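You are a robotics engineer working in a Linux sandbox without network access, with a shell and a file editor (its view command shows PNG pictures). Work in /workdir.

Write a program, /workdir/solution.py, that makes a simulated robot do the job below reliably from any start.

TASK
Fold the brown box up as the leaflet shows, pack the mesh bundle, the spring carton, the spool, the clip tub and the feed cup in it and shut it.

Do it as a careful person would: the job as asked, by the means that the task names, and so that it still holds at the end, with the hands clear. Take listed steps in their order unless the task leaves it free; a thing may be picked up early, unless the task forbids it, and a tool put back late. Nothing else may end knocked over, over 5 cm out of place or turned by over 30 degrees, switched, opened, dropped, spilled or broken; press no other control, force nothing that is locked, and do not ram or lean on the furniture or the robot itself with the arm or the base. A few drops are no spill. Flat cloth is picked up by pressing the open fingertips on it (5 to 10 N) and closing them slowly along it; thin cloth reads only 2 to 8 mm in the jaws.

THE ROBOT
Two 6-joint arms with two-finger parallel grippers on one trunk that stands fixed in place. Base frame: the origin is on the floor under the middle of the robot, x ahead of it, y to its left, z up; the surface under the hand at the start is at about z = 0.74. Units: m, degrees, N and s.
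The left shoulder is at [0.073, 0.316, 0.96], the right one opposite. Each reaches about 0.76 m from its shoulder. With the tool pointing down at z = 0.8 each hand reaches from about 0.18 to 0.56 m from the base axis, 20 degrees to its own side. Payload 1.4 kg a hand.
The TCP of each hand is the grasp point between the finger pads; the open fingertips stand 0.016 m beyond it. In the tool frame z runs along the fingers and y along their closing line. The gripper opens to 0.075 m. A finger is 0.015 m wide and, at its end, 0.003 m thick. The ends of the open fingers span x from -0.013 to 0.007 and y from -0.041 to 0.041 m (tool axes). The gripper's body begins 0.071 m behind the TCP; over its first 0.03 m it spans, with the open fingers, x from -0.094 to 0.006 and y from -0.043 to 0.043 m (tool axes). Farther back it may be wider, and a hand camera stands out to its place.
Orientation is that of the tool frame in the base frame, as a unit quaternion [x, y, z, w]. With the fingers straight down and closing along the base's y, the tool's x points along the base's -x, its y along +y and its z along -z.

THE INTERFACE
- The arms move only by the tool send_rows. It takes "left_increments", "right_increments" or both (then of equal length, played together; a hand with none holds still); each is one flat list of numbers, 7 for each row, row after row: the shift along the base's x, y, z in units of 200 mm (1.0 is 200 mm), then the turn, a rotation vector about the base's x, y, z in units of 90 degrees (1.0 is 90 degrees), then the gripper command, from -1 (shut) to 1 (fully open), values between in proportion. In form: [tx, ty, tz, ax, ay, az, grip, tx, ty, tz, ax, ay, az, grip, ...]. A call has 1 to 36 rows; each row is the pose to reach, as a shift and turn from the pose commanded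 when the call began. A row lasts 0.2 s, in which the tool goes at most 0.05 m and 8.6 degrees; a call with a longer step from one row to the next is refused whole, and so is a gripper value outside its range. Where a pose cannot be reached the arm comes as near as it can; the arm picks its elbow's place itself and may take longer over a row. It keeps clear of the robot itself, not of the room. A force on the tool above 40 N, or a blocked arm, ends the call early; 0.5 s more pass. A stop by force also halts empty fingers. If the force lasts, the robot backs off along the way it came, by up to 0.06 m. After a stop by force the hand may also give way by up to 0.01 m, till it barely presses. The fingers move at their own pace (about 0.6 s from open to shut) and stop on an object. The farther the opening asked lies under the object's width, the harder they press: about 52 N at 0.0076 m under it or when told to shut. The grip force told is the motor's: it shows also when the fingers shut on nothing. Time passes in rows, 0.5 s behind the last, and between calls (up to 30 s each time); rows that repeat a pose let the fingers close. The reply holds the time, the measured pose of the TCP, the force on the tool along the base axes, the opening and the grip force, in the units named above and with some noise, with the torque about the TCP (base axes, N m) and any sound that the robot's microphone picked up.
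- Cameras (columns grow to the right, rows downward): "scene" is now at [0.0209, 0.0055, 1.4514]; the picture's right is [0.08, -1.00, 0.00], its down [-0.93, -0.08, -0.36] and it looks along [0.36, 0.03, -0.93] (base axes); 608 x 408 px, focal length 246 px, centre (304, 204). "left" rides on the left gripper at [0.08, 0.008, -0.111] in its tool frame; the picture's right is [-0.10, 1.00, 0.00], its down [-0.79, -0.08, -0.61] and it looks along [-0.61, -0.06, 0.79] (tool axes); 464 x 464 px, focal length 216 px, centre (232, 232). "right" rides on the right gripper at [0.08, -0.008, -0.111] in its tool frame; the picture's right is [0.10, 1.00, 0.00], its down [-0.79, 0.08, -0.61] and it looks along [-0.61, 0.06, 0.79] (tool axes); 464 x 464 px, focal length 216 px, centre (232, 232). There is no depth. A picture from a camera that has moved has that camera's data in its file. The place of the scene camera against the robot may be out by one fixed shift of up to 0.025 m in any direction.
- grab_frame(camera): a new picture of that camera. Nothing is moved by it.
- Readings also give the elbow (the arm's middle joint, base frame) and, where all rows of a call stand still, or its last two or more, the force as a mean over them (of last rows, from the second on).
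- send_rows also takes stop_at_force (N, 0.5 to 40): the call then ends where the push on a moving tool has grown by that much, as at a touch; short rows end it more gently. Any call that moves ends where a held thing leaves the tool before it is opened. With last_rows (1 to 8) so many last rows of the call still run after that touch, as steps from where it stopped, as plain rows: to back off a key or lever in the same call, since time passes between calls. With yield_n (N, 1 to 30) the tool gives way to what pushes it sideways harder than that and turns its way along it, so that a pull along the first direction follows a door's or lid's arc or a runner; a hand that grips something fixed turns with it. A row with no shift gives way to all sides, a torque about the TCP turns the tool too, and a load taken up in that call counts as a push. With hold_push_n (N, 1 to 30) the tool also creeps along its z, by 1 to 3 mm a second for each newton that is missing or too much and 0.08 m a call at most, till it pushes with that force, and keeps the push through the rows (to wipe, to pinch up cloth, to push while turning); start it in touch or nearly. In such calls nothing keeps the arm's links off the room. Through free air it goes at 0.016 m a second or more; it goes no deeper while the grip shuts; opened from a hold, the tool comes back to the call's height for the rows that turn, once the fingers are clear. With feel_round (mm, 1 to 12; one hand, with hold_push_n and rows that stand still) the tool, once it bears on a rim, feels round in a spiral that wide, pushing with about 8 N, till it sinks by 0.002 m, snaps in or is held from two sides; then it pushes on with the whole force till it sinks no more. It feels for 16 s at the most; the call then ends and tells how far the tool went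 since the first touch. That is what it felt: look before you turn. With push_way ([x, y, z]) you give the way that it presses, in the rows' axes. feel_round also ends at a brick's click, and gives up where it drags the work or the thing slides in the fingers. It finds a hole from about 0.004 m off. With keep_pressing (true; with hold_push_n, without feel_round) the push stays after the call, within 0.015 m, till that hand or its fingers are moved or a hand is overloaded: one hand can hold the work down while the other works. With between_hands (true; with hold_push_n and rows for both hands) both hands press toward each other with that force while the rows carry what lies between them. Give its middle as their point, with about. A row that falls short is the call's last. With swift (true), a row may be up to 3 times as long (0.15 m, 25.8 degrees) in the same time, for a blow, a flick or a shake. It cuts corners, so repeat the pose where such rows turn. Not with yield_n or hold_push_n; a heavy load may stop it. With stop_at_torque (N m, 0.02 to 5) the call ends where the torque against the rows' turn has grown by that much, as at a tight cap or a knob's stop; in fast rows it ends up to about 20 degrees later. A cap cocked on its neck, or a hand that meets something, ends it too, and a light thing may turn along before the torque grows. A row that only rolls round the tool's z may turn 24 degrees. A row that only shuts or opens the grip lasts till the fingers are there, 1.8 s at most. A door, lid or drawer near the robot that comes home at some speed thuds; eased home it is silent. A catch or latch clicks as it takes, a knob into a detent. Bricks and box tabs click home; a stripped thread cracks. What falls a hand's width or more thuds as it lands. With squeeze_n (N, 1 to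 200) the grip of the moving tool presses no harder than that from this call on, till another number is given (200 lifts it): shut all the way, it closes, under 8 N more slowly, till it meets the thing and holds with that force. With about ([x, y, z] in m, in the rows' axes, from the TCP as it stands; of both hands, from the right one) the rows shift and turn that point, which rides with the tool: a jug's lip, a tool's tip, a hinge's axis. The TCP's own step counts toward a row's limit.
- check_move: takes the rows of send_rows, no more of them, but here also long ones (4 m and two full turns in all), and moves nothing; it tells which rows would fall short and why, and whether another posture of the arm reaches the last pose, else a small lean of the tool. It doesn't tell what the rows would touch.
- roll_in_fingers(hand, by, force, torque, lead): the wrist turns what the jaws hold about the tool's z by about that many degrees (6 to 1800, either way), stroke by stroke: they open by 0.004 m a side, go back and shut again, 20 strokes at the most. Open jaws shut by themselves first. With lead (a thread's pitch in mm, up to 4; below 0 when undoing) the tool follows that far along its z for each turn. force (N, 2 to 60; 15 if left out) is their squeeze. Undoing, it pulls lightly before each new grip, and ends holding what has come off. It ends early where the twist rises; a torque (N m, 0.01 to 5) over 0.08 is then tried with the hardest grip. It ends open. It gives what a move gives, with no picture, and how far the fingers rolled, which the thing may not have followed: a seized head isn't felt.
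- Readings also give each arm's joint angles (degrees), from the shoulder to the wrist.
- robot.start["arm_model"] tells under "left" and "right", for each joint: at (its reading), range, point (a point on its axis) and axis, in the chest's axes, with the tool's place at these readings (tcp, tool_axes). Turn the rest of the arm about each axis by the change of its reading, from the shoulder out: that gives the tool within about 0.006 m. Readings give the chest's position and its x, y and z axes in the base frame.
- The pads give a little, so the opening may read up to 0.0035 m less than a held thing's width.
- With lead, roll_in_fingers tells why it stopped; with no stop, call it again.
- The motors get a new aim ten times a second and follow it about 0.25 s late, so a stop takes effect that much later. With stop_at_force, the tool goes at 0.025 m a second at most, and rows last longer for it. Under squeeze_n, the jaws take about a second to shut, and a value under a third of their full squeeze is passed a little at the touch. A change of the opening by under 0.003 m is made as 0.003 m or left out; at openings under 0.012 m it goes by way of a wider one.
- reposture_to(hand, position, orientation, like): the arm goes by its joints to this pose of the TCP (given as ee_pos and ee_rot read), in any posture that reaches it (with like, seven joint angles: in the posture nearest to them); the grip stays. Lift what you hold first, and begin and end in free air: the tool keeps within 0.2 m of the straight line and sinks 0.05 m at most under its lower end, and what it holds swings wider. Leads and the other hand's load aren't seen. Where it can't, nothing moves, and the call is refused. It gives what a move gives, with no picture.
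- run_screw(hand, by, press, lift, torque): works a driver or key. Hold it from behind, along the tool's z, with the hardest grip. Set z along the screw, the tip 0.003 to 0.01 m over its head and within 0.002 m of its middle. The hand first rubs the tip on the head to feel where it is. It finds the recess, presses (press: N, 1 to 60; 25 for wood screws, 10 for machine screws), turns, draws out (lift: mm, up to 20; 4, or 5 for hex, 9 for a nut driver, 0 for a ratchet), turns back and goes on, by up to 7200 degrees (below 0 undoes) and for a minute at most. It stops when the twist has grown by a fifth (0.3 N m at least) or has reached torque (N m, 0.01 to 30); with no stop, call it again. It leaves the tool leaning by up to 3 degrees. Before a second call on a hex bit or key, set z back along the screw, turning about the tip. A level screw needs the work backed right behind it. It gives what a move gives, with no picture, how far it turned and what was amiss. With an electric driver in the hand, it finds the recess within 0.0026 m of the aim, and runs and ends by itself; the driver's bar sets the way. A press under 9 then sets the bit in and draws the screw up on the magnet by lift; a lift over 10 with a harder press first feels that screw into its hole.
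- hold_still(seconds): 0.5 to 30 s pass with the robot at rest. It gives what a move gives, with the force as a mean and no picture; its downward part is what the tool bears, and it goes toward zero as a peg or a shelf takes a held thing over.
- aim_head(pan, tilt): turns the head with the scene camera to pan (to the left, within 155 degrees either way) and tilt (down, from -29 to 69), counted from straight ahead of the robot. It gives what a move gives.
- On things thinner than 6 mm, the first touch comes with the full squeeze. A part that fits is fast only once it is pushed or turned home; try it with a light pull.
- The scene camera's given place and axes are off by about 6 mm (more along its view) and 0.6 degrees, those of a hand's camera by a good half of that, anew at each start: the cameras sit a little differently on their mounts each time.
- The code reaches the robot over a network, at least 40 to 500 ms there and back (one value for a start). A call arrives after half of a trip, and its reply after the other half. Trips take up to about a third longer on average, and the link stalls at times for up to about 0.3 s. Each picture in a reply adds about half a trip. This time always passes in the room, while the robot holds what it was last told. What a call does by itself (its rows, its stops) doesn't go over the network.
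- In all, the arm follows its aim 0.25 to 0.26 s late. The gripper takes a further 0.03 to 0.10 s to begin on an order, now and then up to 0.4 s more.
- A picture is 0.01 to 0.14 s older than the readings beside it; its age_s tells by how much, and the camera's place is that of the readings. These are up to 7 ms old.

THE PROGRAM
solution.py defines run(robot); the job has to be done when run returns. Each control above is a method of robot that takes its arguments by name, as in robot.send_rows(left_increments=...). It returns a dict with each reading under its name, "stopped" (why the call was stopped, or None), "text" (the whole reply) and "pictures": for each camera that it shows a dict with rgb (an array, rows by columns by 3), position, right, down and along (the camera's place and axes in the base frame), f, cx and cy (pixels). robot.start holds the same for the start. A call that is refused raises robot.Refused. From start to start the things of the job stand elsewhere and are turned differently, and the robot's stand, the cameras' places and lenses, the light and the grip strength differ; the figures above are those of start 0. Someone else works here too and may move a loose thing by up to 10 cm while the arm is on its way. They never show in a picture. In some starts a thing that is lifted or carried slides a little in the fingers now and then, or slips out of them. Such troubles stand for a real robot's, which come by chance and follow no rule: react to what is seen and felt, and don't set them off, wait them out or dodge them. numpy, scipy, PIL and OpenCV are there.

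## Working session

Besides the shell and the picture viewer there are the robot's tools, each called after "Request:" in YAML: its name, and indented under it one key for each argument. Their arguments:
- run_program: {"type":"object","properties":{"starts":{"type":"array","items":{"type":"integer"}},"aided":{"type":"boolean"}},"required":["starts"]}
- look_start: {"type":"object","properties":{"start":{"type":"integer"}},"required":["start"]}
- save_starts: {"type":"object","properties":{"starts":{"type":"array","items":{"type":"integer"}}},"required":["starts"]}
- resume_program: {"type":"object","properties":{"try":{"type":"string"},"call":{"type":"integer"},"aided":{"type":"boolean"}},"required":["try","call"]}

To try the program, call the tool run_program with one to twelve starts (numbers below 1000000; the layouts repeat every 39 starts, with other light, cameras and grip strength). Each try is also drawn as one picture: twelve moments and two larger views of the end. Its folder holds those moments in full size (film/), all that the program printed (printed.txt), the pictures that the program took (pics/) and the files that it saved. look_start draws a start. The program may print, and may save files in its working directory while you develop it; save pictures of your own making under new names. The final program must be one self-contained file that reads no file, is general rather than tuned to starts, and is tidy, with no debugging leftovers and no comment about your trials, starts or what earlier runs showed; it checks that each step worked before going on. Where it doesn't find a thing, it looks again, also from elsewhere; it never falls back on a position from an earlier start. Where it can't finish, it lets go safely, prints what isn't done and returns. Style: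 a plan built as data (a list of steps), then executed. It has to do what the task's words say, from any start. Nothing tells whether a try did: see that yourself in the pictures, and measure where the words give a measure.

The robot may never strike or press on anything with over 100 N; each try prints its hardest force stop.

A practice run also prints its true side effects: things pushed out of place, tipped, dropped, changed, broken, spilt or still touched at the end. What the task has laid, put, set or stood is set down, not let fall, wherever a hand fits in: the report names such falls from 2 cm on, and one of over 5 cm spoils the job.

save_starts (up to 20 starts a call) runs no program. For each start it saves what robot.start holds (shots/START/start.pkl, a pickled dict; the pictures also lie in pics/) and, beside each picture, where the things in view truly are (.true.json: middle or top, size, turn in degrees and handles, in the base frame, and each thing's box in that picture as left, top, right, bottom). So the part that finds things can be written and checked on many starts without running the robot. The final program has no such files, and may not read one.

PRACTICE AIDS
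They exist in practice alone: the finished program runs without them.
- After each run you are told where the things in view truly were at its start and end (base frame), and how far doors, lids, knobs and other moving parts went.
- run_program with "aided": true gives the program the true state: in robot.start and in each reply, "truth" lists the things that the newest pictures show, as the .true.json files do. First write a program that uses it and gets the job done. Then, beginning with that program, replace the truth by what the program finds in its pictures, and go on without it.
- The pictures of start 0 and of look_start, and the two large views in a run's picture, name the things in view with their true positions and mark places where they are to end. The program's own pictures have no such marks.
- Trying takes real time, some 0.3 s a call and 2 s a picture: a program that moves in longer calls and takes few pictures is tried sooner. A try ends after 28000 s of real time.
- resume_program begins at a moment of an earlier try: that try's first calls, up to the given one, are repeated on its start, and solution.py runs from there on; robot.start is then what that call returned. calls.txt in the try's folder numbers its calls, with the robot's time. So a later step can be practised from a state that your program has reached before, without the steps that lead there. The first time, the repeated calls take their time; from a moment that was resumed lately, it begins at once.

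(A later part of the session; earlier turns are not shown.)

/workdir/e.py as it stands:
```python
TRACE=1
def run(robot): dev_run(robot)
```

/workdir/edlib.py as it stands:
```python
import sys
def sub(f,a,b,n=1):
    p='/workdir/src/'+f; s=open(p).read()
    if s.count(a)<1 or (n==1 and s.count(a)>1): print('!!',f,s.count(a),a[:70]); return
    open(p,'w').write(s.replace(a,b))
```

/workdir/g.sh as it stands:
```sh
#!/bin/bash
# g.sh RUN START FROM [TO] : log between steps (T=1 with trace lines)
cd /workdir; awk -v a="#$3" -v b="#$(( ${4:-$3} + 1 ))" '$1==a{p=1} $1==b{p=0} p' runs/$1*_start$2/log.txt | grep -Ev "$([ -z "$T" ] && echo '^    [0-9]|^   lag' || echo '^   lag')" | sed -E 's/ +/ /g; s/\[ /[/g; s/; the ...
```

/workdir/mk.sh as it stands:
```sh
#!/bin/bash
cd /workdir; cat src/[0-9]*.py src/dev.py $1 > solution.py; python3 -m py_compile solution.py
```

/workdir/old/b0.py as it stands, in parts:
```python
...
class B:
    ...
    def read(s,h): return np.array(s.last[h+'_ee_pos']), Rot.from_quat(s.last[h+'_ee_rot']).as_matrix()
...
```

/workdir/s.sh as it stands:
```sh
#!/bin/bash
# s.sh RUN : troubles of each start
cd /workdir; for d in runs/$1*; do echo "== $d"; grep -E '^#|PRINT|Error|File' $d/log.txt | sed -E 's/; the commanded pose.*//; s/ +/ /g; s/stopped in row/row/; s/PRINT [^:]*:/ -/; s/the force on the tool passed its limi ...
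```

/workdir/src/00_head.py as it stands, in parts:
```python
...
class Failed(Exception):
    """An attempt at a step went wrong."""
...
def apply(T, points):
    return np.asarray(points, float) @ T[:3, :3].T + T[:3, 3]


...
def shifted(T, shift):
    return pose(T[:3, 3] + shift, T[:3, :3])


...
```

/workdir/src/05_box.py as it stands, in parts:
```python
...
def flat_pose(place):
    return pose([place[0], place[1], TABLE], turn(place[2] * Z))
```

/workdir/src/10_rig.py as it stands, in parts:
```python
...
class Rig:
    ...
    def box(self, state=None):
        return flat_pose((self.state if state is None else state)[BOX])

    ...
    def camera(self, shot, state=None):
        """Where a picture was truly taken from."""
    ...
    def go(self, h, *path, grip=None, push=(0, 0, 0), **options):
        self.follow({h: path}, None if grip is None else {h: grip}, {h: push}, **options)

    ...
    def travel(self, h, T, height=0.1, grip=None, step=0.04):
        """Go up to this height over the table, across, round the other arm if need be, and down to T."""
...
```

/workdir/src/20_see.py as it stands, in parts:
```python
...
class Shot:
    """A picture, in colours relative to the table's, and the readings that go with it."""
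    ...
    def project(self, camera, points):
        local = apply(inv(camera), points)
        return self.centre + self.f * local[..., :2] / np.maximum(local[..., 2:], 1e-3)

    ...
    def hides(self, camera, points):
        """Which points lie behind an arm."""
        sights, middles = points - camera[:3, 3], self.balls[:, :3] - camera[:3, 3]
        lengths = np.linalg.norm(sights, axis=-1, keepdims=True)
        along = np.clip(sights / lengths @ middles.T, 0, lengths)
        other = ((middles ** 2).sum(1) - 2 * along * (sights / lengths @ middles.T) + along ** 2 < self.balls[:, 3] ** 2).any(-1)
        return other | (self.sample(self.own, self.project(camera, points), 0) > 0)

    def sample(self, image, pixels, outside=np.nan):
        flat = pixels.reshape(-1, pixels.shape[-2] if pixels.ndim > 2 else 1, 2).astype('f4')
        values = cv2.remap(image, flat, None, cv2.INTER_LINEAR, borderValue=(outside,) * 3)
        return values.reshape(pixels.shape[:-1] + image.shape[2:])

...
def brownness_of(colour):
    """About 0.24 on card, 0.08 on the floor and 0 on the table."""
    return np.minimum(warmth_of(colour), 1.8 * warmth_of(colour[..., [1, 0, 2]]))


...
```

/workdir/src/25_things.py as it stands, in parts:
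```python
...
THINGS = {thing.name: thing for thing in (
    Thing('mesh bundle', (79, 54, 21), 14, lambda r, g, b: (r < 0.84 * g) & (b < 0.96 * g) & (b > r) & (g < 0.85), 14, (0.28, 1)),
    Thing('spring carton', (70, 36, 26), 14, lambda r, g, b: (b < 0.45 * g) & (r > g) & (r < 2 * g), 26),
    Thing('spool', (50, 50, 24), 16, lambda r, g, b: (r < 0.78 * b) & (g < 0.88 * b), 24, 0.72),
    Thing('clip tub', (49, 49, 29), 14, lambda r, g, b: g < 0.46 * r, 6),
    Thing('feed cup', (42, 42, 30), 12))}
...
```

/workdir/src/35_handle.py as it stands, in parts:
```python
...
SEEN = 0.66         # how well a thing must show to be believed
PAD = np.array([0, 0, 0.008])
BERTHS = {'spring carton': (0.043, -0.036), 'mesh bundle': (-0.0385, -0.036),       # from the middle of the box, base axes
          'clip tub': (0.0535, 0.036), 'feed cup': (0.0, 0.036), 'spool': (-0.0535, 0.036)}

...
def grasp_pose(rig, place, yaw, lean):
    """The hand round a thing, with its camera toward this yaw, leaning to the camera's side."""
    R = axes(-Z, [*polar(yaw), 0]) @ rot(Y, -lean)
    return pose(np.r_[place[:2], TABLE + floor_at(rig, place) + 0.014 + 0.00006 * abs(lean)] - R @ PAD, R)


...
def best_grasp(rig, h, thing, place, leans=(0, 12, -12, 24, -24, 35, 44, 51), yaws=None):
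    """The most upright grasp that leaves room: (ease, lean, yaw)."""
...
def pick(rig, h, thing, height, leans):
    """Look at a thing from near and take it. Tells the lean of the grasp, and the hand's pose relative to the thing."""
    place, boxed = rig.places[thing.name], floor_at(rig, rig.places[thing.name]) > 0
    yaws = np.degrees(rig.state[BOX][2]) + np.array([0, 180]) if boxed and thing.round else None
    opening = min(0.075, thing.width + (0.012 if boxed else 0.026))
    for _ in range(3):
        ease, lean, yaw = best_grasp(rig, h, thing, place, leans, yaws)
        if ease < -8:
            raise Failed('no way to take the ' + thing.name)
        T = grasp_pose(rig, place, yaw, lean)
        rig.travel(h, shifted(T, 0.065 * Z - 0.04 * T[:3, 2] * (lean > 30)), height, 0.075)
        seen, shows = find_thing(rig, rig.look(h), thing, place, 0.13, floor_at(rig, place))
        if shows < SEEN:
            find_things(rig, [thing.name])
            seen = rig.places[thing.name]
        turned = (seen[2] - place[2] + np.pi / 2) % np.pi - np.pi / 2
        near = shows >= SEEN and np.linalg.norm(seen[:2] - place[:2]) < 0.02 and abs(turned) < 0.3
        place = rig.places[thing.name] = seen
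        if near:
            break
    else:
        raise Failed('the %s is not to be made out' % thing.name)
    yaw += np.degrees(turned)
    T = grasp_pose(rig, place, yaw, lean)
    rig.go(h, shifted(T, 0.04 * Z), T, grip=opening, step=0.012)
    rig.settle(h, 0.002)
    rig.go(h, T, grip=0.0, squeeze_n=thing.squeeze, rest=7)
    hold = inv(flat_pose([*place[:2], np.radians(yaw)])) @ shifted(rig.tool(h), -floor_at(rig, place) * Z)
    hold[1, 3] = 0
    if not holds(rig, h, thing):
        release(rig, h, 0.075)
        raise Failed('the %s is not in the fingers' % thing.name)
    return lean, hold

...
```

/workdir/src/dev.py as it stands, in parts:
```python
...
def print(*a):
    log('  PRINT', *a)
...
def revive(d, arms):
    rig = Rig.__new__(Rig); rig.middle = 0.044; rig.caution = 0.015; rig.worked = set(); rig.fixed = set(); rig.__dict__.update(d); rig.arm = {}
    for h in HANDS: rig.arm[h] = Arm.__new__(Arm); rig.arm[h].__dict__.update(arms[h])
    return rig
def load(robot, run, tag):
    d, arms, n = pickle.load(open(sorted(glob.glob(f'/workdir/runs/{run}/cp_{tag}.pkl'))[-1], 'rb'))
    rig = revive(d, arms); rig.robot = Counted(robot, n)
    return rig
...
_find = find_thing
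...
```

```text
truly, at the start (base frame, m): brown box middle [0.482, 0.04, 0.741], turned 177.0 degrees; mesh bundle middle [0.343, 0.293, 0.75], turned -152.0 degrees; brown box inside top [0.482, 0.038, 0.743], turned 177.0 degrees; spring carton middle [0.297, -0.233, 0.753], turned 103.0 degrees; spool middle [0.656, 0.232, 0.752], turned -60.0 degrees; clip tub middle [0.545, 0.306, 0.754], turned -18.0 degrees; feed cup middle [0.437, -0.436, 0.755], turned 25.0 degrees; brown box right front ear middle [0.376, 0.157, 0.741], turned to -0.0 degrees (shut 90.0, open 0.0); brown box right side middle [0.369, 0.047, 0.741], turned to 0.0 degrees (shut 90.0, open 0.0); brown box wall top middle [0.49, 0.173, 0.741], turned to -0.0 degrees (shut 90.0, open 0.0); brown box front wall middle [0.488, 0.148, 0.741], turned to -0.0 degrees (shut 90.0, open 0.0); brown box inner wall middle [0.491, 0.198, 0.741], turned to 0.0 degrees (shut 90.0, open 0.0); brown box right back ear middle [0.363, -0.061, 0.741], turned to 0.0 degrees (shut 90.0, open 0.0); brown box right lid wing middle [0.367, -0.168, 0.741], turned to 0.0 degrees (shut 90.0, open 0.0); brown box back wall middle [0.476, -0.068, 0.741], turned to -0.0 degrees (shut 90.0, open 0.0); brown box left front ear middle [0.601, 0.144, 0.741], turned to -0.0 degrees (shut 90.0, open 0.0)
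truly, at the end (base frame, m): brown box middle [0.338, -0.011, 0.741], turned -174.0 degrees; mesh bundle middle [0.302, -0.054, 0.753], turned -174.0 degrees; brown box inside top [0.339, -0.013, 0.743], turned -174.0 degrees; spring carton middle [0.384, -0.048, 0.756], turned 5.0 degrees; spool middle [0.279, 0.016, 0.755], turned -40.0 degrees; clip tub middle [0.386, 0.027, 0.757], turned 47.0 degrees; feed cup middle [0.333, 0.019, 0.758], turned 44.0 degrees; brown box right back ear middle [0.28, -0.1, 0.763], turned to 93.7 degrees (shut 90.0, open 0.0); brown box back wall middle [0.347, -0.098, 0.763], turned to 90.1 degrees (shut 90.0, open 0.0); brown box wall top middle [0.33, 0.072, 0.785], turned to 77.9 degrees (shut 90.0, open 0.0); brown box front wall middle [0.329, 0.075, 0.763], turned to 89.5 degrees (shut 90.0, open 0.0); brown box inner wall middle [0.33, 0.068, 0.765], turned to 100.9 degrees (shut 90.0, open 0.0); brown box left back ear middle [0.414, -0.086, 0.763], turned to 93.7 degrees (shut 90.0, open 0.0)
truly, parts that move: brown box right front ear turns from 90 (shut) to 0 (open) degrees: -0 at the start, -27.9 to 157.8 on the way, 89.6 at the end; brown box right side turns from 90 (shut) to 0 (open) degrees: 0 at the start, 0 to 146.8 on the way, 89.5 at the end; brown box wall top turns from 90 (shut) to 0 (open) degrees: -0 at the start, -1.2 to 80.3 on the way, 77.9 at the end; brown box front wall turns from 90 (shut) to 0 (open) degrees: -0 at the start, -0.6 to 90.7 on the way, 89.5 at the end; brown box inner wall turns from 90 (shut) to 0 (open) degrees: 0 at the start, 0 to 130.2 on the way, 100.9 at the end; brown box right back ear turns from 90 (shut) to 0 (open) degrees: 0 at the start, -27.9 to 171.6 on the way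, 93.7 at the end; brown box right lid wing turns from 90 (shut) to 0 (open) degrees: 0 at the start, 0 to 165.1 on the way, 87.5 at the end; brown box back wall turns from 90 (shut) to 0 (open) degrees: -0 at the start, -0.6 to 90.1 on the way, 90.1 at the end

start 17: the program ran to its end; ended at 2308 s after 1021 calls; force stops 0; side effects: none; picture: runs/129_start17/film.png
truly, at the start (base frame, m): brown box middle [0.411, 0.209, 0.741], turned 173.0 degrees; mesh bundle middle [0.536, 0.513, 0.75], turned -80.0 degrees; brown box inside top [0.41, 0.207, 0.743], turned 173.0 degrees; spring carton middle [0.249, -0.258, 0.753], turned 73.0 degrees; spool middle [0.424, 0.462, 0.752], turned 146.0 degrees; clip tub middle [0.606, 0.379, 0.754], turned 63.0 degrees; feed cup middle [0.494, -0.153, 0.755], turned -151.0 degrees; brown box right front ear middle [0.311, 0.332, 0.741], turned to -0.0 degrees (shut 90.0, open 0.0); brown box lid flap middle [0.374, -0.099, 0.741], turned to 0.0 degrees (shut 90.0, open 0.0); brown box inner wall middle [0.429, 0.365, 0.741], turned to 0.0 degrees (shut 90.0, open 0.0); brown box wall top middle [0.426, 0.341, 0.741], turned to -0.0 degrees (shut 90.0, open 0.0); brown box front wall middle [0.423, 0.316, 0.741], turned to -0.0 degrees (shut 90.0, open 0.0); brown box right side middle [0.298, 0.222, 0.741], turned to 0.0 degrees (shut 90.0, open 0.0); brown box lid middle [0.386, -0.001, 0.741], turned to 0.0 degrees (shut 90.0, open 0.0); brown box right lid wing middle [0.282, 0.008, 0.741], turned to 0.0 degrees (shut 90.0, open 0.0); brown box left lid wing middle [0.488, -0.016, 0.741], turned to 0.0 degrees (shut 90.0, open 0.0)
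truly, at the end (base frame, m): brown box middle [0.339, 0.037, 0.741], turned -180.0 degrees; mesh bundle middle [0.3, -0.001, 0.753], turned 0.0 degrees; brown box inside top [0.339, 0.035, 0.743], turned -180.0 degrees; spring carton middle [0.382, -0.001, 0.756], turned 0.0 degrees; spool middle [0.283, 0.07, 0.755], turned 117.0 degrees; clip tub middle [0.389, 0.072, 0.757], turned 94.0 degrees; feed cup middle [0.336, 0.068, 0.758], turned -56.0 degrees; brown box wall top middle [0.339, 0.12, 0.785], turned to 77.7 degrees (shut 90.0, open 0.0); brown box right front ear middle [0.274, 0.12, 0.763], turned to 89.6 degrees (shut 90.0, open 0.0); brown box front wall middle [0.339, 0.124, 0.763], turned to 89.5 degrees (shut 90.0, open 0.0); brown box inner wall middle [0.339, 0.117, 0.765], turned to 101.2 degrees (shut 90.0, open 0.0); brown box lid flap middle [0.339, 0.112, 0.761], turned to 85.7 degrees (shut 90.0, open 0.0); brown box right back ear middle [0.273, -0.047, 0.763], turned to 91.0 degrees (shut 90.0, open 0.0); brown box right side middle [0.248, 0.036, 0.763], turned to 89.5 degrees (shut 90.0, open 0.0)
truly, parts that move: brown box right front ear turns from 90 (shut) to 0 (open) degrees: -0 at the start, -24.9 to 153.7 on the way, 89.6 at the end; brown box lid flap turns from 90 (shut) to 0 (open) degrees: 0 at the start, 0 to 124.1 on the way, 85.7 at the end; brown box inner wall turns from 90 (shut) to 0 (open) degrees: 0 at the start, 0 to 130.6 on the way, 101.2 at the end; brown box wall top turns from 90 (shut) to 0 (open) degrees: -0 at the start, -1 to 80.4 on the way, 77.7 at the end; brown box front wall turns from 90 (shut) to 0 (open) degrees: -0 at the start, -0.5 to 91.2 on the way, 89.5 at the end; brown box right side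 turns from 90 (shut) to 0 (open) degrees: 0 at the start, 0 to 145.3 on the way, 89.5 at the end; brown box lid turns from 90 (shut) to 0 (open) degrees: 0 at the start, -1.6 to 94.2 on the way, 94.2 at the end; brown box right lid wing turns from 90 (shut) to 0 (open) degrees: 0 at the start, 0 to 162.2 on the way, 88.3 at the end

start 22: the program ran to its end; ended at 1851 s after 886 calls; force stops 0; side effects: none; picture: runs/129_start22/film.png
truly, at the start (base frame, m): brown box middle [0.444, -0.019, 0.741], turned 178.0 degrees; mesh bundle middle [0.555, 0.34, 0.75], turned 2.0 degrees; brown box inside top [0.444, -0.02, 0.743], turned 178.0 degrees; spring carton middle [0.335, -0.445, 0.753], turned 58.0 degrees; spool middle [0.441, 0.271, 0.752], turned -1.0 degrees; clip tub middle [0.305, 0.249, 0.754], turned 100.0 degrees; feed cup middle [0.58, -0.356, 0.755], turned -37.0 degrees; brown box right front ear middle [0.334, 0.095, 0.741], turned to -0.0 degrees (shut 90.0, open 0.0); brown box right side middle [0.331, -0.016, 0.741], turned to 0.0 degrees (shut 90.0, open 0.0); brown box wall top middle [0.448, 0.115, 0.741], turned to -0.0 degrees (shut 90.0, open 0.0); brown box inner wall middle [0.448, 0.139, 0.741], turned to 0.0 degrees (shut 90.0, open 0.0); brown box front wall middle [0.447, 0.09, 0.741], turned to -0.0 degrees (shut 90.0, open 0.0); brown box lid flap middle [0.436, -0.328, 0.741], turned to 0.0 degrees (shut 90.0, open 0.0); brown box right lid wing middle [0.335, -0.23, 0.741], turned to 0.0 degrees (shut 90.0, open 0.0); brown box right back ear middle [0.328, -0.123, 0.741], turned to 0.0 degrees (shut 90.0, open 0.0); brown box left front ear middle [0.56, 0.089, 0.741], turned to -0.0 degrees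 (shut 90.0, open 0.0)
truly, at the end (base frame, m): brown box middle [0.338, -0.023, 0.741], turned 178.0 degrees; mesh bundle middle [0.3, -0.064, 0.753], turned -2.0 degrees; brown box inside top [0.338, -0.024, 0.743], turned 178.0 degrees; spring carton middle [0.38, -0.066, 0.756], turned -2.0 degrees; spool middle [0.286, 0.011, 0.755], turned -16.0 degrees; clip tub middle [0.393, 0.009, 0.757], turned 98.0 degrees; feed cup middle [0.339, 0.008, 0.758], turned 79.0 degrees; brown box right back ear middle [0.269, -0.103, 0.763], turned to 91.0 degrees (shut 90.0, open 0.0); brown box back wall middle [0.336, -0.11, 0.763], turned to 88.2 degrees (shut 90.0, open 0.0); brown box left back ear middle [0.403, -0.107, 0.763], turned to 91.0 degrees (shut 90.0, open 0.0); brown box wall top middle [0.341, 0.061, 0.785], turned to 86.2 degrees (shut 90.0, open 0.0); brown box lid middle [0.338, -0.029, 0.781], turned to 94.1 degrees (shut 90.0, open 0.0); brown box front wall middle [0.341, 0.064, 0.763], turned to 89.3 degrees (shut 90.0, open 0.0)
truly, parts that move: brown box right front ear turns from 90 (shut) to 0 (open) degrees: -0 at the start, -27.9 to 156.7 on the way, 89.5 at the end; brown box right side turns from 90 (shut) to 0 (open) degrees: 0 at the start, 0 to 146.8 on the way, 89.5 at the end; brown box wall top turns from 90 (shut) to 0 (open) degrees: -0 at the start, -1 to 88.3 on the way, 86.2 at the end; brown box inner wall turns from 90 (shut) to 0 (open) degrees: 0 at the start, 0 to 130.7 on the way, 92.9 at the end; brown box front wall turns from 90 (shut) to 0 (open) degrees: -0 at the start, -0.5 to 90.7 on the way, 89.3 at the end; brown box lid flap turns from 90 (shut) to 0 (open) degrees: 0 at the start, 0 to 114.9 on the way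, 85.7 at the end; brown box right lid wing turns from 90 (shut) to 0 (open) degrees: 0 at the start, 0 to 166.9 on the way, 88.9 at the end; brown box right back ear turns from 90 (shut) to 0 (open) degrees: 0 at the start, -27.9 to 167.9 on the way, 91 at the end
```

```bash
cd /workdir; ./s.sh 129
```

```text
== runs/129_start0
#end @885 t1950 pics 105
== runs/129_start11
#end @965 t2035 pics 115
== runs/129_start12
#9 square the blank @82 t170
  - row 3 (right hand):  40 N 
#end @891 t1914 pics 104
== runs/129_start15
#end @915 t1735 pics 103
== runs/129_start16
#end @927 t1753 pics 111
== runs/129_start17
#8 get the feed cup out of the way @65 t143
  - the feed cup slipped out
#end @1021 t2307 pics 119
== runs/129_start2
#27 pack the spring carton @871 t1726
  - the spring carton slipped out
  - the spring carton slipped out
#end @1020 t2020 pics 125
== runs/129_start22
#end @886 t1850 pics 108
== runs/129_start3
#9 square the blank @85 t166
  - row 5 (right hand):  40 N 
#11 fold the far side up @172 t360
  - row 7 (left hand):  40 N 
#end @905 t1856 pics 109
== runs/129_start5
#end @841 t1904 pics 101
== runs/129_start8
#5 get the spring carton out of the way @49 t91
  - the spring carton is not to be made out
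  - the spring carton is not to be made out
  - the spring carton is not to be made out
  - the spring carton is not to be made out
  - get the spring carton out of the way; get the spool out of the way; get the clip tub out of the way; get t
#end @105 t214 pics 49
== runs/129_start9
#19 roll the inner wall over and lock its tabs @437 t860
  - the tabs have not caught
#end @1166 t2311 pics 130
00:46
```

```bash
cd /workdir; ./g.sh 129 15 32; ./g.sh 129 8 3 5 | head -40
```

```text
#32 shut the lid @872 t1667
 875 l 213 0.86 (336 36 182) e[-5 -5 -1.1]
 915 s 472 0.91 (335 37 182) e[-5 -4 -0.7] BW=86 L=92 FL=66/85
#end @915 t1735 pics 103
#3 survey the table @31 t66
 table 202 -100 [534 63 -360 60] 386
 33 s clip t q1.15 [409 222] e[-3 1]
 33 s feed c q1.45 [364 -490] e[-4 0]
 33 s mesh b q1.23 [240 248] e[-4 0] -1
 33 s spool q1.25 [311 365] e[-4 0]
 33 s spring q1.17 [219 -373] e[-3 2] 0
#4 get the mesh bundle out of the way @33 t66
 36 l mesh b q1.24 [240 252] e[-4 4] -1
 49 l mesh b q1.25 [412 373] e[-8 8] -1
#5 get the spring carton out of the way @49 t91
 53 r spring q0.32 [232 -358] e[10 17] -51
 55 s spring q1.17 [219 -373] e[-3 2] 0
 57 r spring q0.35 [235 -359] e[13 16] 81
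 59 s spring q1.17 [219 -373] e[-3 2] 0
 61 r spring q0.34 [236 -359] e[14 16] 81
 63 s spring q1.17 [219 -373] e[-3 2] 0
 PRINT get the spring carton out of the way: the spring carton is not to be made out
 64 s 324 0.98 (375 5 159) e[-3 2 -0.2]
 67 r spring q0.27 [241 -365] e[19 10] 81
 69 s spring q1.17 [219 -373] e[-3 2] 0
 71 r spring q0.30 [241 -362] e[19 13] -84
 73 s spring q1.17 [219 -373] e[-3 2] 0
 75 r spring q0.28 [240 -363] e[18 12] 81
 77 s spring q1.17 [219 -373] e[-3 2] 0
 PRINT get the spring carton out of the way: the spring carton is not to be made out
 78 s 324 0.98 (375 5 159) e[-3 2 -0.2]
 81 r spring q0.32 [239 -361] e[17 14] -84
 83 s spring q1.16 [219 -373] e[-3 2] 0
 85 r spring q0.28 [240 -361] e[18 14] -84
 87 s spring q1.17 [219 -373] e[-3 2] 0
 89 r spring q0.33 [234 -358] e[12 17] -57
 91 s spring q1.17 [219 -373] e[-3 2] 0
 PRINT get the spring carton out of the way: the spring carton is not to be made out
 92 s 324 0.98 (375 5 159) e[-3 2 -0.2]
 95 r spring q0.30 [238 -359] e[16 16] -84
 97 s spring q1.17 [219 -373] e[-3 2] 0
 99 r spring q0.32 [241 -360] e[19 15] -78
 101 s spring q1.17 [219 -373] e[-3 2] 0
 103 r spring q0.30 [241 -362] e[19 13] -84
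```

View /workdir/runs/129_start15/film.png

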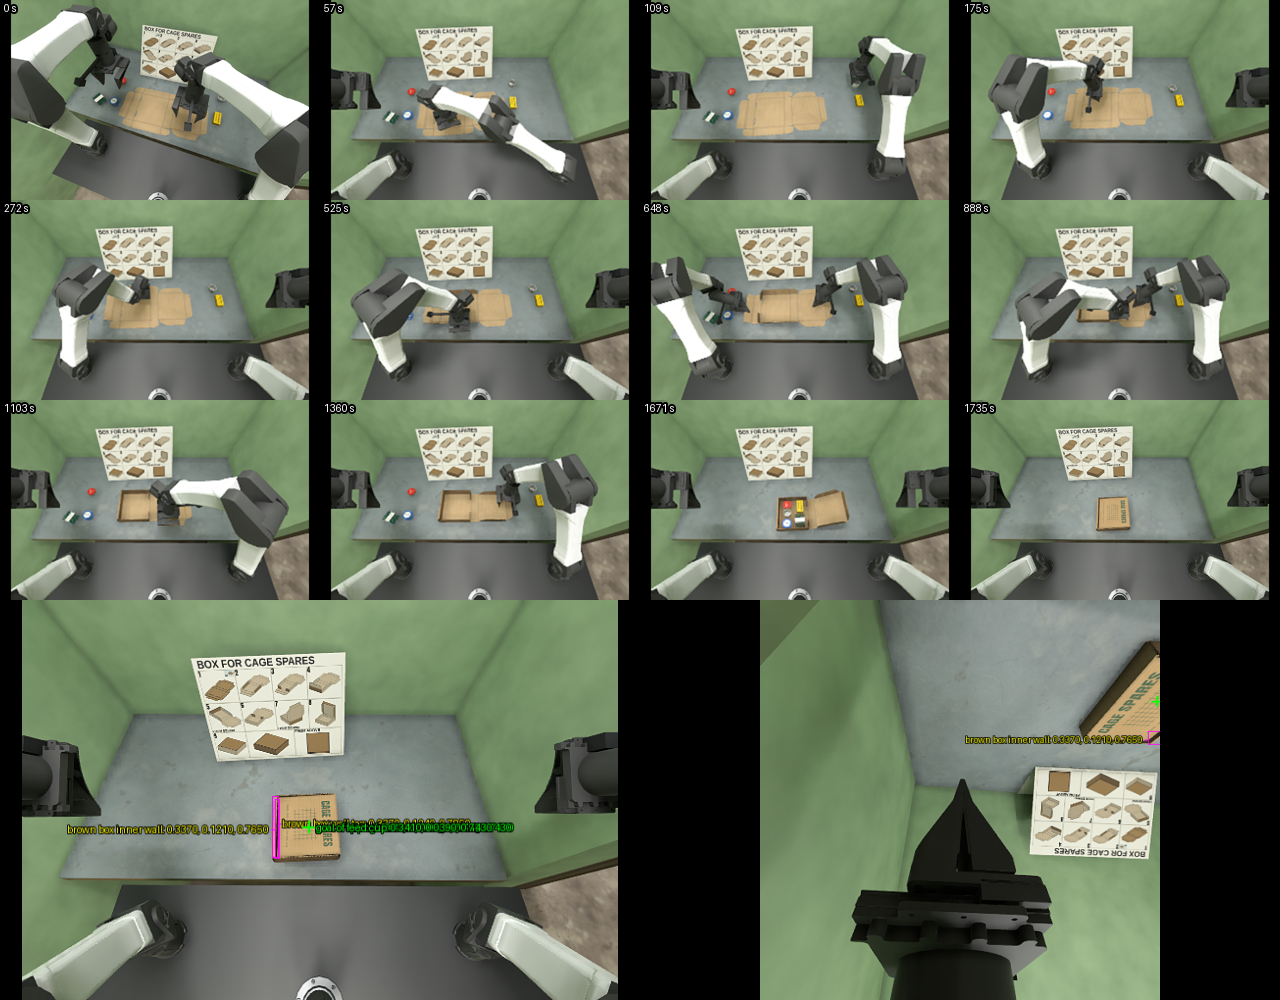

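```bash
cd /workdir; ls runs/129_start8/pics | sed -n '1,60p' | grep png | tr '\n' ' '; sed -n 1,200p runs/129_start8/calls.txt | sed -n '50,56p' | cut -c1-150; python3 - <<'E'
import pickle,cv2,numpy as np
ims=[]
for n in (53,57):
    d=pickle.load(open(f'/workdir/runs/129_start8/th_{n:04d}.pkl','rb')); ims.append(d[3]['rgb'][...,::-1])
cv2.imwrite('/workdir/pics/m.png',np.hstack(ims))
E
```

```text
000_left.png 000_right.png 000_scene.png 003_scene.png 004_left.png 009_left.png 011_left.png 014_left.png 017_left.png 019_left.png 022_right.png 027_right.png 029_right.png 032_right.png 035_right.png 037_right.png 040_scene.png 041_scene.png 042_scene.png 044_left.png 060_left.png 063_scene.png 065_right.png 068_scene.png 070_right.png 073_scene.png 075_right.png 078_scene.png 079_scene.png 080_scene.png 50 95.7 s send_rows
51 95.9 s grab_frame
52 100.5 s send_rows
53 100.7 s grab_frame
54 105.4 s send_rows
55 105.6 s grab_frame
56 110.2 s send_rows
```

View /workdir/pics/m.png

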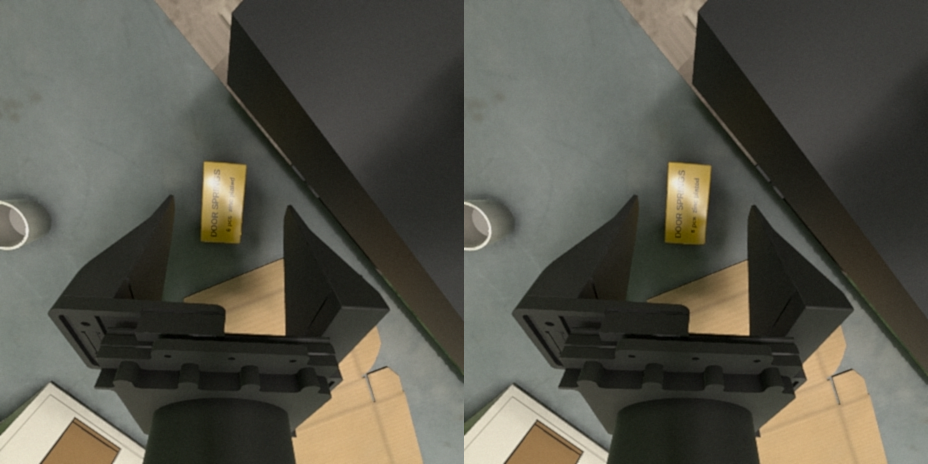

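```bash
cd /workdir; ls runs | tr '\n' ' ' | cut -c1-600; echo; ls runs/*/th_*.pkl | wc -l; cat runs/1[0-2]*/log.txt | grep -E '^  [0-9]+ [lrs] (spring|mesh|spool|clip|feed)' | python3 -c "
import sys,re,collections,numpy as np
D=collections.defaultdict(list)
for l in sys.stdin:
    m=re.match(r'\s+\d+ ([lrs]) (\w+).*? q([\d.]+) \[.*?\] e\[\s*(-?\d+)\s+(-?\d+)\]',l)
    if m: D[m.group(2),m.group(1)=='s'].append((float(m.group(3)),np.hypot(int(m.group(4)),int(m.group(5)))))
for k,v in sorted(D.items()):
    v=np.array(v); print(k,len(v),np.sort(v[:,0])[:14],np.median(v[:,0]))
"; cat off.py; df -h /workdir | tail -1
```

```text
003_start5 004_start0 004_start1 005_start25 006_start25 007_start25 008_start25 009_start25 010_start25 011_start25 012_start25 013_start25 014_start25 015_start25 016_start25 017_start25 018_start25 019_start25 020_start25 021_start25 022_start25 023_start25 024_start25 025_start25 026_start25 027_start25 028_start25 029_start25 030_start25 031_start25 032_start25 033_start25 034_start25 035_start25 036_start25 037_start25 038_start25 039_start25 040_start25 041_start25 042_start25 043_start25 044_start25 045_start25 046_start25 047_start25 048_start25 049_start25 050_start25 051_start25 052

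761
('clip', False) 141 [0.78 0.98 1.11 1.12 1.12 1.13 1.13 1.14 1.14 1.15 1.15 1.16 1.16 1.16] 1.21
('clip', True) 46 [0.95 0.98 1.01 1.02 1.03 1.05 1.05 1.06 1.06 1.07 1.07 1.07 1.08 1.08] 1.1
('feed', False) 144 [0.42 0.56 0.57 0.82 0.87 0.91 0.91 1.09 1.2  1.32 1.33 1.38 1.39 1.44] 2.24
('feed', True) 49 [0.62 0.91 0.93 0.94 1.01 1.05 1.09 1.13 1.15 1.16 1.17 1.17 1.18 1.19] 1.31
('mesh', False) 141 [0.75 1.06 1.1  1.17 1.17 1.21 1.21 1.21 1.21 1.22 1.22 1.22 1.22 1.22] 1.24
('mesh', True) 45 [0.98 1.2  1.2  1.2  1.2  1.2  1.2  1.2  1.2  1.2  1.2  1.2  1.21 1.21] 1.22
('spool', False) 127 [0.93 0.99 1.   1.01 1.02 1.02 1.07 1.08 1.08 1.09 1.1  1.13 1.13 1.14] 1.23
('spool', True) 52 [1.15 1.18 1.2  1.23 1.23 1.24 1.24 1.24 1.24 1.24 1.24 1.24 1.24 1.24] 1.25
('spring', False) 147 [0.27 0.28 0.28 0.3  0.3  0.3  0.32 0.32 0.32 0.33 0.34 0.35 0.43 0.77] 1.22
('spring', True) 59 [1.06 1.06 1.06 1.06 1.08 1.08 1.09 1.09 1.09 1.1  1.1  1.1  1.1  1.1 ] 1.13
import os; os.makedirs('/tmp/o',exist_ok=True); os.chdir('/tmp/o')
src=open('/workdir/solution.py').read(); exec(src)
class R0: start=None; Refused=Exception
/dev/vda        252G  7.5G   74G  10% /
```

```bash
cd /workdir; cat > th.py <<'E'
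#!/usr/bin/env python3
"""th.py RUNGLOB [name] : redo thing finds"""
import sys, builtins
exec(open('/workdir/off.py').read()); P=builtins.print
def load_th(f):
    d,arms,cam,pic,name,args,truth=pickle.load(open(f,'rb')); rig=revive(d,arms); return rig,Shot(rig,cam,pic),name,args,truth
if __name__=='__main__':
    out={}
    for f in sorted(glob.glob(f'/workdir/runs/{sys.argv[1]}/th_*.pkl')):
        try: rig,sh,name,args,truth=load_th(f)
        except Exception as e: continue
        if len(sys.argv)>2 and sys.argv[2] not in name: continue
        p,q=_find(rig,sh,THINGS[name],*args); t=truth.get(name)
        if t is None: continue
        # error relative to the box estimate's own offset
        e=np.linalg.norm(p[:2]-t['centre'][:2])*1000; ey=0 if THINGS[name].round else (np.degrees(p[2])-t['yaw']+90)%180-90
        out.setdefault(name,[]).append((q,e,ey))
        if q<0.9 or abs(ey)>4 or e>18: P(f.split('runs/')[1],name,sh.name,round(q,2),round(e),round(ey))
    for k,v in out.items():
        v=np.array(v); P(k,len(v),'q med',np.median(v[:,0]).round(2),'e',np.median(v[:,1]).round(1),'yaw rms',np.sqrt(np.mean(v[:,2]**2)).round(1))
E
chmod +x th.py; cat > /tmp/a.py <<'E'
exec(open('/workdir/th.py').read().split("if __name__")[0])
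fs=[f for f in sorted(glob.glob('/workdir/runs/12[49]*/th_*.pkl'))]
Y_,C_=[],[]
for f in fs:
    rig,sh,name,args,truth=load_th(f)
    if name!='spring carton' or sh.name=='scene' or name not in truth: continue
    t=truth[name]; th=THINGS[name]; cam=rig.camera(sh)
    pl=np.r_[t['centre'][:2],np.radians(t['yaw'])]
    p,q=_find(rig,sh,th,*args)
    if q>0.9: pl=p
    g=np.stack(np.meshgrid(np.linspace(-.028,.028,20),np.linspace(-.012,.012,10),args[2]+th.height),-1).reshape(-1,3)
    c=sh.sample(sh.colour,sh.project(cam,apply(flat_pose(pl),g)))
    r,gg,b=c.T; sat=(gg-b)/gg; hue=(r-gg)/(gg-b)
    bx=np.stack(np.meshgrid(np.linspace(-.07,.07,20),np.linspace(-.07,.25,30),.003),-1).reshape(-1,3); pts=apply(rig.box(),bx)
    cc=sh.sample(sh.colour,sh.project(cam,pts[~sh.hides(cam,pts)])) if (~sh.hides(cam,pts)).any() else np.zeros((0,3)); cc=cc[np.isfinite(cc).all(1)]; cc=cc[(brownness_of(cc)>0.15)&(cc[:,2]>0.5*cc[:,1])]
    s2=(cc[:,1]-cc[:,2])/cc[:,1]; h2=(cc[:,0]-cc[:,1])/(cc[:,1]-cc[:,2])
    pc=lambda v:' '.join(f'{x:.2f}' for x in np.percentile(v,[5,50,95])) if len(v)>20 else '-'
    if q<1.15 or len(Y_)%8==0: P(f[14:-4],f'{q:.2f}','sat',pc(sat),'hue',pc(hue),'g',pc(gg),'| card sat',pc(s2),'hue',pc(h2))
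    Y_.append(1)
E
python3 /tmp/a.py | cut -c1-170
```

```text
124_start1/th_0036 1.22 sat 0.72 0.82 0.87 hue 0.32 0.35 0.40 g 0.93 1.18 1.58 | card sat 0.23 0.23 0.24 hue 1.00 1.04 1.08
124_start14/th_0051 1.22 sat 0.49 0.81 0.92 hue 0.29 0.32 0.51 g 0.65 1.01 1.26 | card sat - hue -
124_start18/th_0036 0.78 sat 0.06 0.73 0.94 hue -0.73 0.26 0.36 g 0.31 0.71 1.08 | card sat - hue -
124_start19/th_0820 1.23 sat 0.73 0.85 0.93 hue 0.26 0.31 0.39 g 0.64 0.89 1.20 | card sat - hue -
124_start4/th_0813 1.24 sat 0.77 0.87 0.93 hue 0.27 0.29 0.33 g 0.74 0.97 1.06 | card sat - hue -
124_start7/th_0779 1.22 sat 0.71 0.81 0.89 hue 0.30 0.31 0.36 g 0.92 1.23 1.52 | card sat - hue -
129_start12/th_0768 1.23 sat 0.65 0.82 0.91 hue 0.31 0.35 0.47 g 0.73 1.12 1.31 | card sat - hue -
129_start16/th_0811 1.24 sat 0.73 0.84 0.94 hue 0.30 0.33 0.38 g 0.87 1.13 1.36 | card sat 0.44 0.47 0.49 hue 0.47 0.49 0.57
129_start2/th_0071 1.22 sat 0.65 0.79 0.93 hue 0.29 0.33 0.42 g 0.76 1.11 1.37 | card sat - hue -
129_start22/th_0767 1.13 sat 0.54 0.88 0.96 hue 0.21 0.29 0.47 g 0.44 0.69 0.93 | card sat - hue -
129_start3/th_0799 1.24 sat 0.56 0.77 0.91 hue 0.30 0.35 0.51 g 0.63 0.97 1.39 | card sat 0.22 0.24 0.27 hue 0.94 1.07 1.23
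129_start8/th_0053 0.32 sat 0.03 0.30 0.92 hue 0.26 0.61 1.57 g 0.59 1.14 1.70 | card sat 0.21 0.22 0.23 hue 1.03 1.07 1.11
129_start8/th_0057 0.35 sat 0.04 0.32 0.92 hue 0.26 0.61 1.55 g 0.58 1.11 1.72 | card sat 0.21 0.22 0.23 hue 1.03 1.07 1.11
129_start8/th_0061 0.34 sat 0.05 0.31 0.91 hue 0.25 0.62 1.49 g 0.53 1.04 1.58 | card sat 0.21 0.22 0.23 hue 1.02 1.06 1.10
129_start8/th_0067 0.27 sat 0.03 0.29 0.90 hue 0.27 0.65 1.63 g 0.64 1.21 1.74 | card sat 0.21 0.22 0.23 hue 1.02 1.06 1.09
129_start8/th_0071 0.30 sat 0.05 0.30 0.91 hue 0.26 0.63 1.50 g 0.65 1.23 1.81 | card sat 0.21 0.22 0.23 hue 1.02 1.06 1.10
129_start8/th_0075 0.28 sat 0.04 0.30 0.89 hue 0.27 0.64 1.45 g 0.57 1.09 1.56 | card sat 0.21 0.22 0.23 hue 1.02 1.06 1.10
129_start8/th_0081 0.32 sat 0.05 0.31 0.91 hue 0.27 0.62 1.55 g 0.53 1.06 1.54 | card sat 0.21 0.22 0.23 hue 1.02 1.07 1.10
129_start8/th_0085 0.28 sat 0.04 0.30 0.91 hue 0.27 0.63 1.55 g 0.61 1.16 1.68 | card sat 0.21 0.22 0.23 hue 1.01 1.06 1.10
129_start8/th_0089 0.33 sat 0.05 0.32 0.92 hue 0.26 0.60 1.42 g 0.57 1.12 1.68 | card sat 0.21 0.22 0.23 hue 1.01 1.06 1.11
129_start8/th_0095 0.30 sat 0.05 0.30 0.91 hue 0.26 0.62 1.37 g 0.61 1.18 1.75 | card sat 0.21 0.22 0.23 hue 1.03 1.06 1.11
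129_start8/th_0099 0.32 sat 0.05 0.29 0.91 hue 0.26 0.63 1.53 g 0.58 1.12 1.65 | card sat 0.21 0.22 0.23 hue 1.00 1.06 1.12
129_start8/th_0103 0.30 sat 0.04 0.30 0.90 hue 0.26 0.63 1.50 g 0.62 1.16 1.70 | card sat 0.21 0.22 0.23 hue 1.02 1.07 1.11
129_start9/th_0065 1.23 sat 0.62 0.83 0.94 hue 0.27 0.29 0.44 g 0.92 1.36 1.79 | card sat - hue -
```

```bash
cd /workdir; python3 - <<'E'
exec(open('/workdir/edlib.py').read())
sub('25_things.py', "lambda r, g, b: (b < 0.45 * g) & (r > g) & (r < 2 * g), 26)", "lambda r, g, b: (b < np.where(g > 1.15, 0.68, 0.45) * g) & (r > g) & (r - g < 0.7 * (g - b)), 26)")
sub('35_handle.py', """    for _ in range(3):
        ease, lean, yaw = best_grasp(rig, h, thing, place, leans, yaws)
        if ease < -8:
            raise Failed('no way to take the ' + thing.name)
        T = grasp_pose(rig, place, yaw, lean)
        rig.travel(h, shifted(T, 0.065 * Z - 0.04 * T[:3, 2] * (lean > 30)), height, 0.075)
""", """    for view in VIEWS:
        ease, lean, yaw = best_grasp(rig, h, thing, place, leans, yaws)
        if ease < -8:
            raise Failed('no way to take the ' + thing.name)
        T = grasp_pose(rig, place, yaw, lean)
        over = 0.065 * Z - 0.04 * T[:3, 2] * (lean > 30)
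        aside = shifted(T, over + T[:3, :3] @ view)
        rig.travel(h, aside if rig.ease(h, [aside]) > 0 else shifted(T, over), height, 0.075)
""")
sub('35_handle.py', "near = shows >= SEEN and np.linalg.norm", "near = (shows >= SEEN or view == VIEWS[-1]) and np.linalg.norm")
sub('35_handle.py', """    rig.go(h, shifted(T, 0.04 * Z), T, grip=opening, step=0.012)
""", """    rig.go(h, *[shifted(T, over)] * any(view), shifted(T, 0.04 * Z), T, grip=opening, step=0.012)
""")
sub('35_handle.py', """PAD = np.array([0, 0, 0.008])
""", """PAD = np.array([0, 0, 0.008])
VIEWS = [(0, 0, 0), (-0.05, 0.05, -0.02), (-0.05, -0.05, -0.02), (0, 0, 0)]          # glare hides a thing from one of them only
""")
E
./mk.sh e.py; ./th.py '1[12]*' spring
```

```text
114_start4/th_0808.pkl spring carton right 1.24 20 -1
115_start10/th_0048.pkl spring carton right 0.87 13 1
115_start18/th_0051.pkl spring carton right 1.23 26 -1
115_start18/th_0913.pkl spring carton right 1.22 26 -1
115_start22/th_0900.pkl spring carton right 1.19 19 -1
117_start7/th_0065.pkl spring carton right 1.21 20 0
123_start21/th_0854.pkl spring carton right 1.22 20 0
123_start7/th_0066.pkl spring carton right 1.21 20 0
124_start18/th_0050.pkl spring carton right 1.23 26 0
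124_start18/th_0888.pkl spring carton right 1.21 27 0
124_start19/th_0820.pkl spring carton right 1.23 22 0
124_start4/th_0813.pkl spring carton right 1.24 21 -1
124_start7/th_0063.pkl spring carton right 1.21 21 -3
124_start7/th_0779.pkl spring carton right 1.22 21 0
129_start15/th_0049.pkl spring carton right 1.21 19 -1
129_start15/th_0788.pkl spring carton right 1.22 19 -1
129_start2/th_0058.pkl spring carton right 1.16 25 2
129_start2/th_0060.pkl spring carton right 1.24 26 -1
129_start2/th_0071.pkl spring carton right 1.23 24 1
129_start2/th_0873.pkl spring carton right 1.23 25 1
129_start2/th_0885.pkl spring carton right 1.24 25 1
129_start2/th_0897.pkl spring carton right 1.22 25 2
129_start2/th_0910.pkl spring carton right 1.24 19 2
129_start22/th_0767.pkl spring carton right 1.18 19 -1
129_start5/th_0721.pkl spring carton right 1.21 25 -1
129_start8/th_0053.pkl spring carton right 0.49 2 -3
129_start8/th_0057.pkl spring carton right 0.52 2 -3
129_start8/th_0061.pkl spring carton right 0.38 0 -3
129_start8/th_0067.pkl spring carton right 0.5 2 -3
129_start8/th_0071.pkl spring carton right 0.66 3 -3
129_start8/th_0075.pkl spring carton right 0.35 1 -3
129_start8/th_0081.pkl spring carton right 0.35 1 -3
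129_start8/th_0085.pkl spring carton right 0.46 3 -3
129_start8/th_0089.pkl spring carton right 0.49 2 -3
129_start8/th_0095.pkl spring carton right 0.53 2 -3
129_start8/th_0099.pkl spring carton right 0.38 1 -3
129_start8/th_0103.pkl spring carton right 0.47 2 -3
129_start9/th_0053.pkl spring carton right 1.23 18 3
129_start9/th_0065.pkl spring carton right 1.23 19 3
129_start9/th_1042.pkl spring carton right 1.24 24 3
129_start9/th_1055.pkl spring carton right 1.24 22 5
spring carton 145 q med 1.23 e 10.4 yaw rms 1.8
```

```bash
cd /workdir; python3 - <<'E'
exec(open('/workdir/edlib.py').read())
sub('35_handle.py', "near = (shows >= SEEN or view == VIEWS[-1]) and np.linalg.norm", "near = shows >= SEEN and np.linalg.norm")
sub('35_handle.py', "          # glare hides a thing from one of them only", "      # shifts of the looking hand, against glare")
E
./mk.sh e.py; ./g.sh 129 2 27; T=1 ./g.sh 129 12 9 | head -20; T=1 ./g.sh 129 3 9 | head -20
```

```text
#27 pack the spring carton @871 t1726
 873 r spring q1.23 [410 -392] e[24 6] 1
 ! 876 ['row 4 (right hand): LEFT', [1, 2]] 
 882 s spring q1.10 [412 -391] e[25 6] -2
 PRINT pack the spring carton: the spring carton slipped out
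 883 s 461 0.9 (337 -6 182) e[16 8 1.5] BW=25/28 L=1/-1 RLW=83/87 LLW=89/85
 885 r spring q1.24 [411 -392] e[24 5] 1
 ! 888 ['row 4 (right hand): LEFT', [0, 0]] 
 894 s spring q1.11 [416 -392] e[25 8] -4
 PRINT pack the spring carton: the spring carton slipped out
 895 s 459 0.9 (337 -6 182) e[16 8 1.5] BW=25/28 L=1/-1 RLW=83/87 LLW=89/85
 897 r spring q1.22 [415 -394] e[24 6] 2
 901 r 101 0.92 (338 -8 182) e[16 6 1.3]
 910 r spring q1.24 [382 -48] e[17 7] 2
#9 square the blank @82 t170
 83 r [63.3 320.3 316.3] [37.9 390.8 316.5] g 74.9 0 0 F [-1 -2 1]
 84 r [7.7 204.6 60.4] [-3.8 278.5 56.8] g 74.9 0 3 F [0 2 2]
 85 r 145 0.99 (408 -51 160) e[-1 -1 0.1]
 86 l [5 -79.3 56.7] [-5.4 -5.8 63.8] g 74.6 0 -5 F [0 -1 2]
 87 r [4 241.9 10.6] g 0.0 34 2 F [1 -1 2]
 87 l [-0.1 -41.3 11.2] g 0.0 38 -5 F [-2 0 2]
 88 H14 r [2.6 241.6 1.8] g 0.0 35 2 F [3 1 18]
 88 H18 l [0.9 -41.6 -0.6] g 0.0 38 -5 F [-1 1 14]
 89 H12 r [2 238.4 1.9] g 0.0 34 -1 F [2 7 17]
 89 H18 l [3.7 -46 -1.1] g 0.0 38 -8 F [-6 6 9]
 90 B407,-23,163.7 H12 r [-2.6 211.9 1.9] g 0.0 35 1 F [3 7 15]
 90 H16 l [19.7 -76.3 -0.9] g 0.0 38 -5 F [-5 6 10]
 91 B405,-3,166.0 H13 r [-6 189.6 1.8] g 0.0 34 2 F [3 8 16]
 91 H17 l [33.2 -97 -0.9] g 0.0 38 -5 F [-8 4 10]
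 92 B404,12,168.0 H12 r [-9 170.4 1.8] g 0.0 34 2 F [3 9 15]
 92 H17 l [43.1 -113.4 -0.4] g 0.0 38 -5 F [-4 4 11]
 93 B403,27,170.0 H11 r [-11.8 152.6 1.9] g 0.0 34 2 F [4 9 13]
 93 H16 l [52.9 -129 -0.5] g 0.0 38 -5 F [-6 4 9]
 94 B402,43,172.2 H11 r [-14.7 131.3 1.8] g 0.0 35 2 F [3 10 14]
#9 square the blank @85 t166
 86 l [256.5 -416.1 316.7] [229.1 -346.3 316.4] g 75.0 0 0 F [-1 1 -2]
 87 r [-17.2 157.3 59.5] [21.1 221.8 59.5] g 75.0 0 0 F [0 1 1]
 88 r 76 1.0 (324 -80 159) e[12 -2 0.2]
 89 l [6.7 -75.8 57.1] [-4.2 -2 65.3] g 75.0 0 -6 F [0 0 1]
 90 r [4.2 189.1 12.2] g 0.0 38 -1 F [0 -1 2]
 90 l [2.1 -39.2 13.3] g 0.0 36 -6 F [1 0 2]
 91 H14 r [3.2 190.5 0.7] g 0.0 38 -1 F [0 -2 15]
 91 H14 l [2.3 -40 -0.2] g 0.0 36 -6 F [-1 0 14]
 92 B315,-72,159.0 H12 r [1.5 180.4 1 ] g 0.0 38 -5 F [1 6 16]
 92 H17 l [2 -52.1 -1 ] g 0.0 36 -9 F [-2 8 10]
 ! 93 ['row 5 (right hand): 40 N ', [0, 1]] 
 93 B328,-44,161.9 r [-10.3 150.8 1.5] g 0.0 0 -3 F [1 1 0]
 93 l [2.4 -85.7 0.9] g 0.0 37 -8 F [1 0 0]
 PRINT square the blank: row 5 (right hand): the force on the tool passed its limit at 40 N (the readings are from after the stop)
 94 B329,-40,161.9 l [2.1 -98.3 1.4] [-5.7 -69.5 5.6] g 30.1 0 -8 F [1 0 0]
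 95 l [7.6 -101.2 56.2] [-0.3 -72.4 59.8] g 30.1 0 -7 F [1 0 -2]
 96 l [6.6 -101.1 79.8] [-1.2 -72.2 83.5] g 30.1 0 -7 F [3 -1 -2]
 98 l [243 -399.3 315.9] [232.1 -371.2 315.8] g 30.1 0 0 F [-1 0 2]
 99 B331,-37,162.0 r [-17.9 136.2 0.7] [-5 163.1 2 ] g 29.8 0 -2 F [-1 0 1]
```

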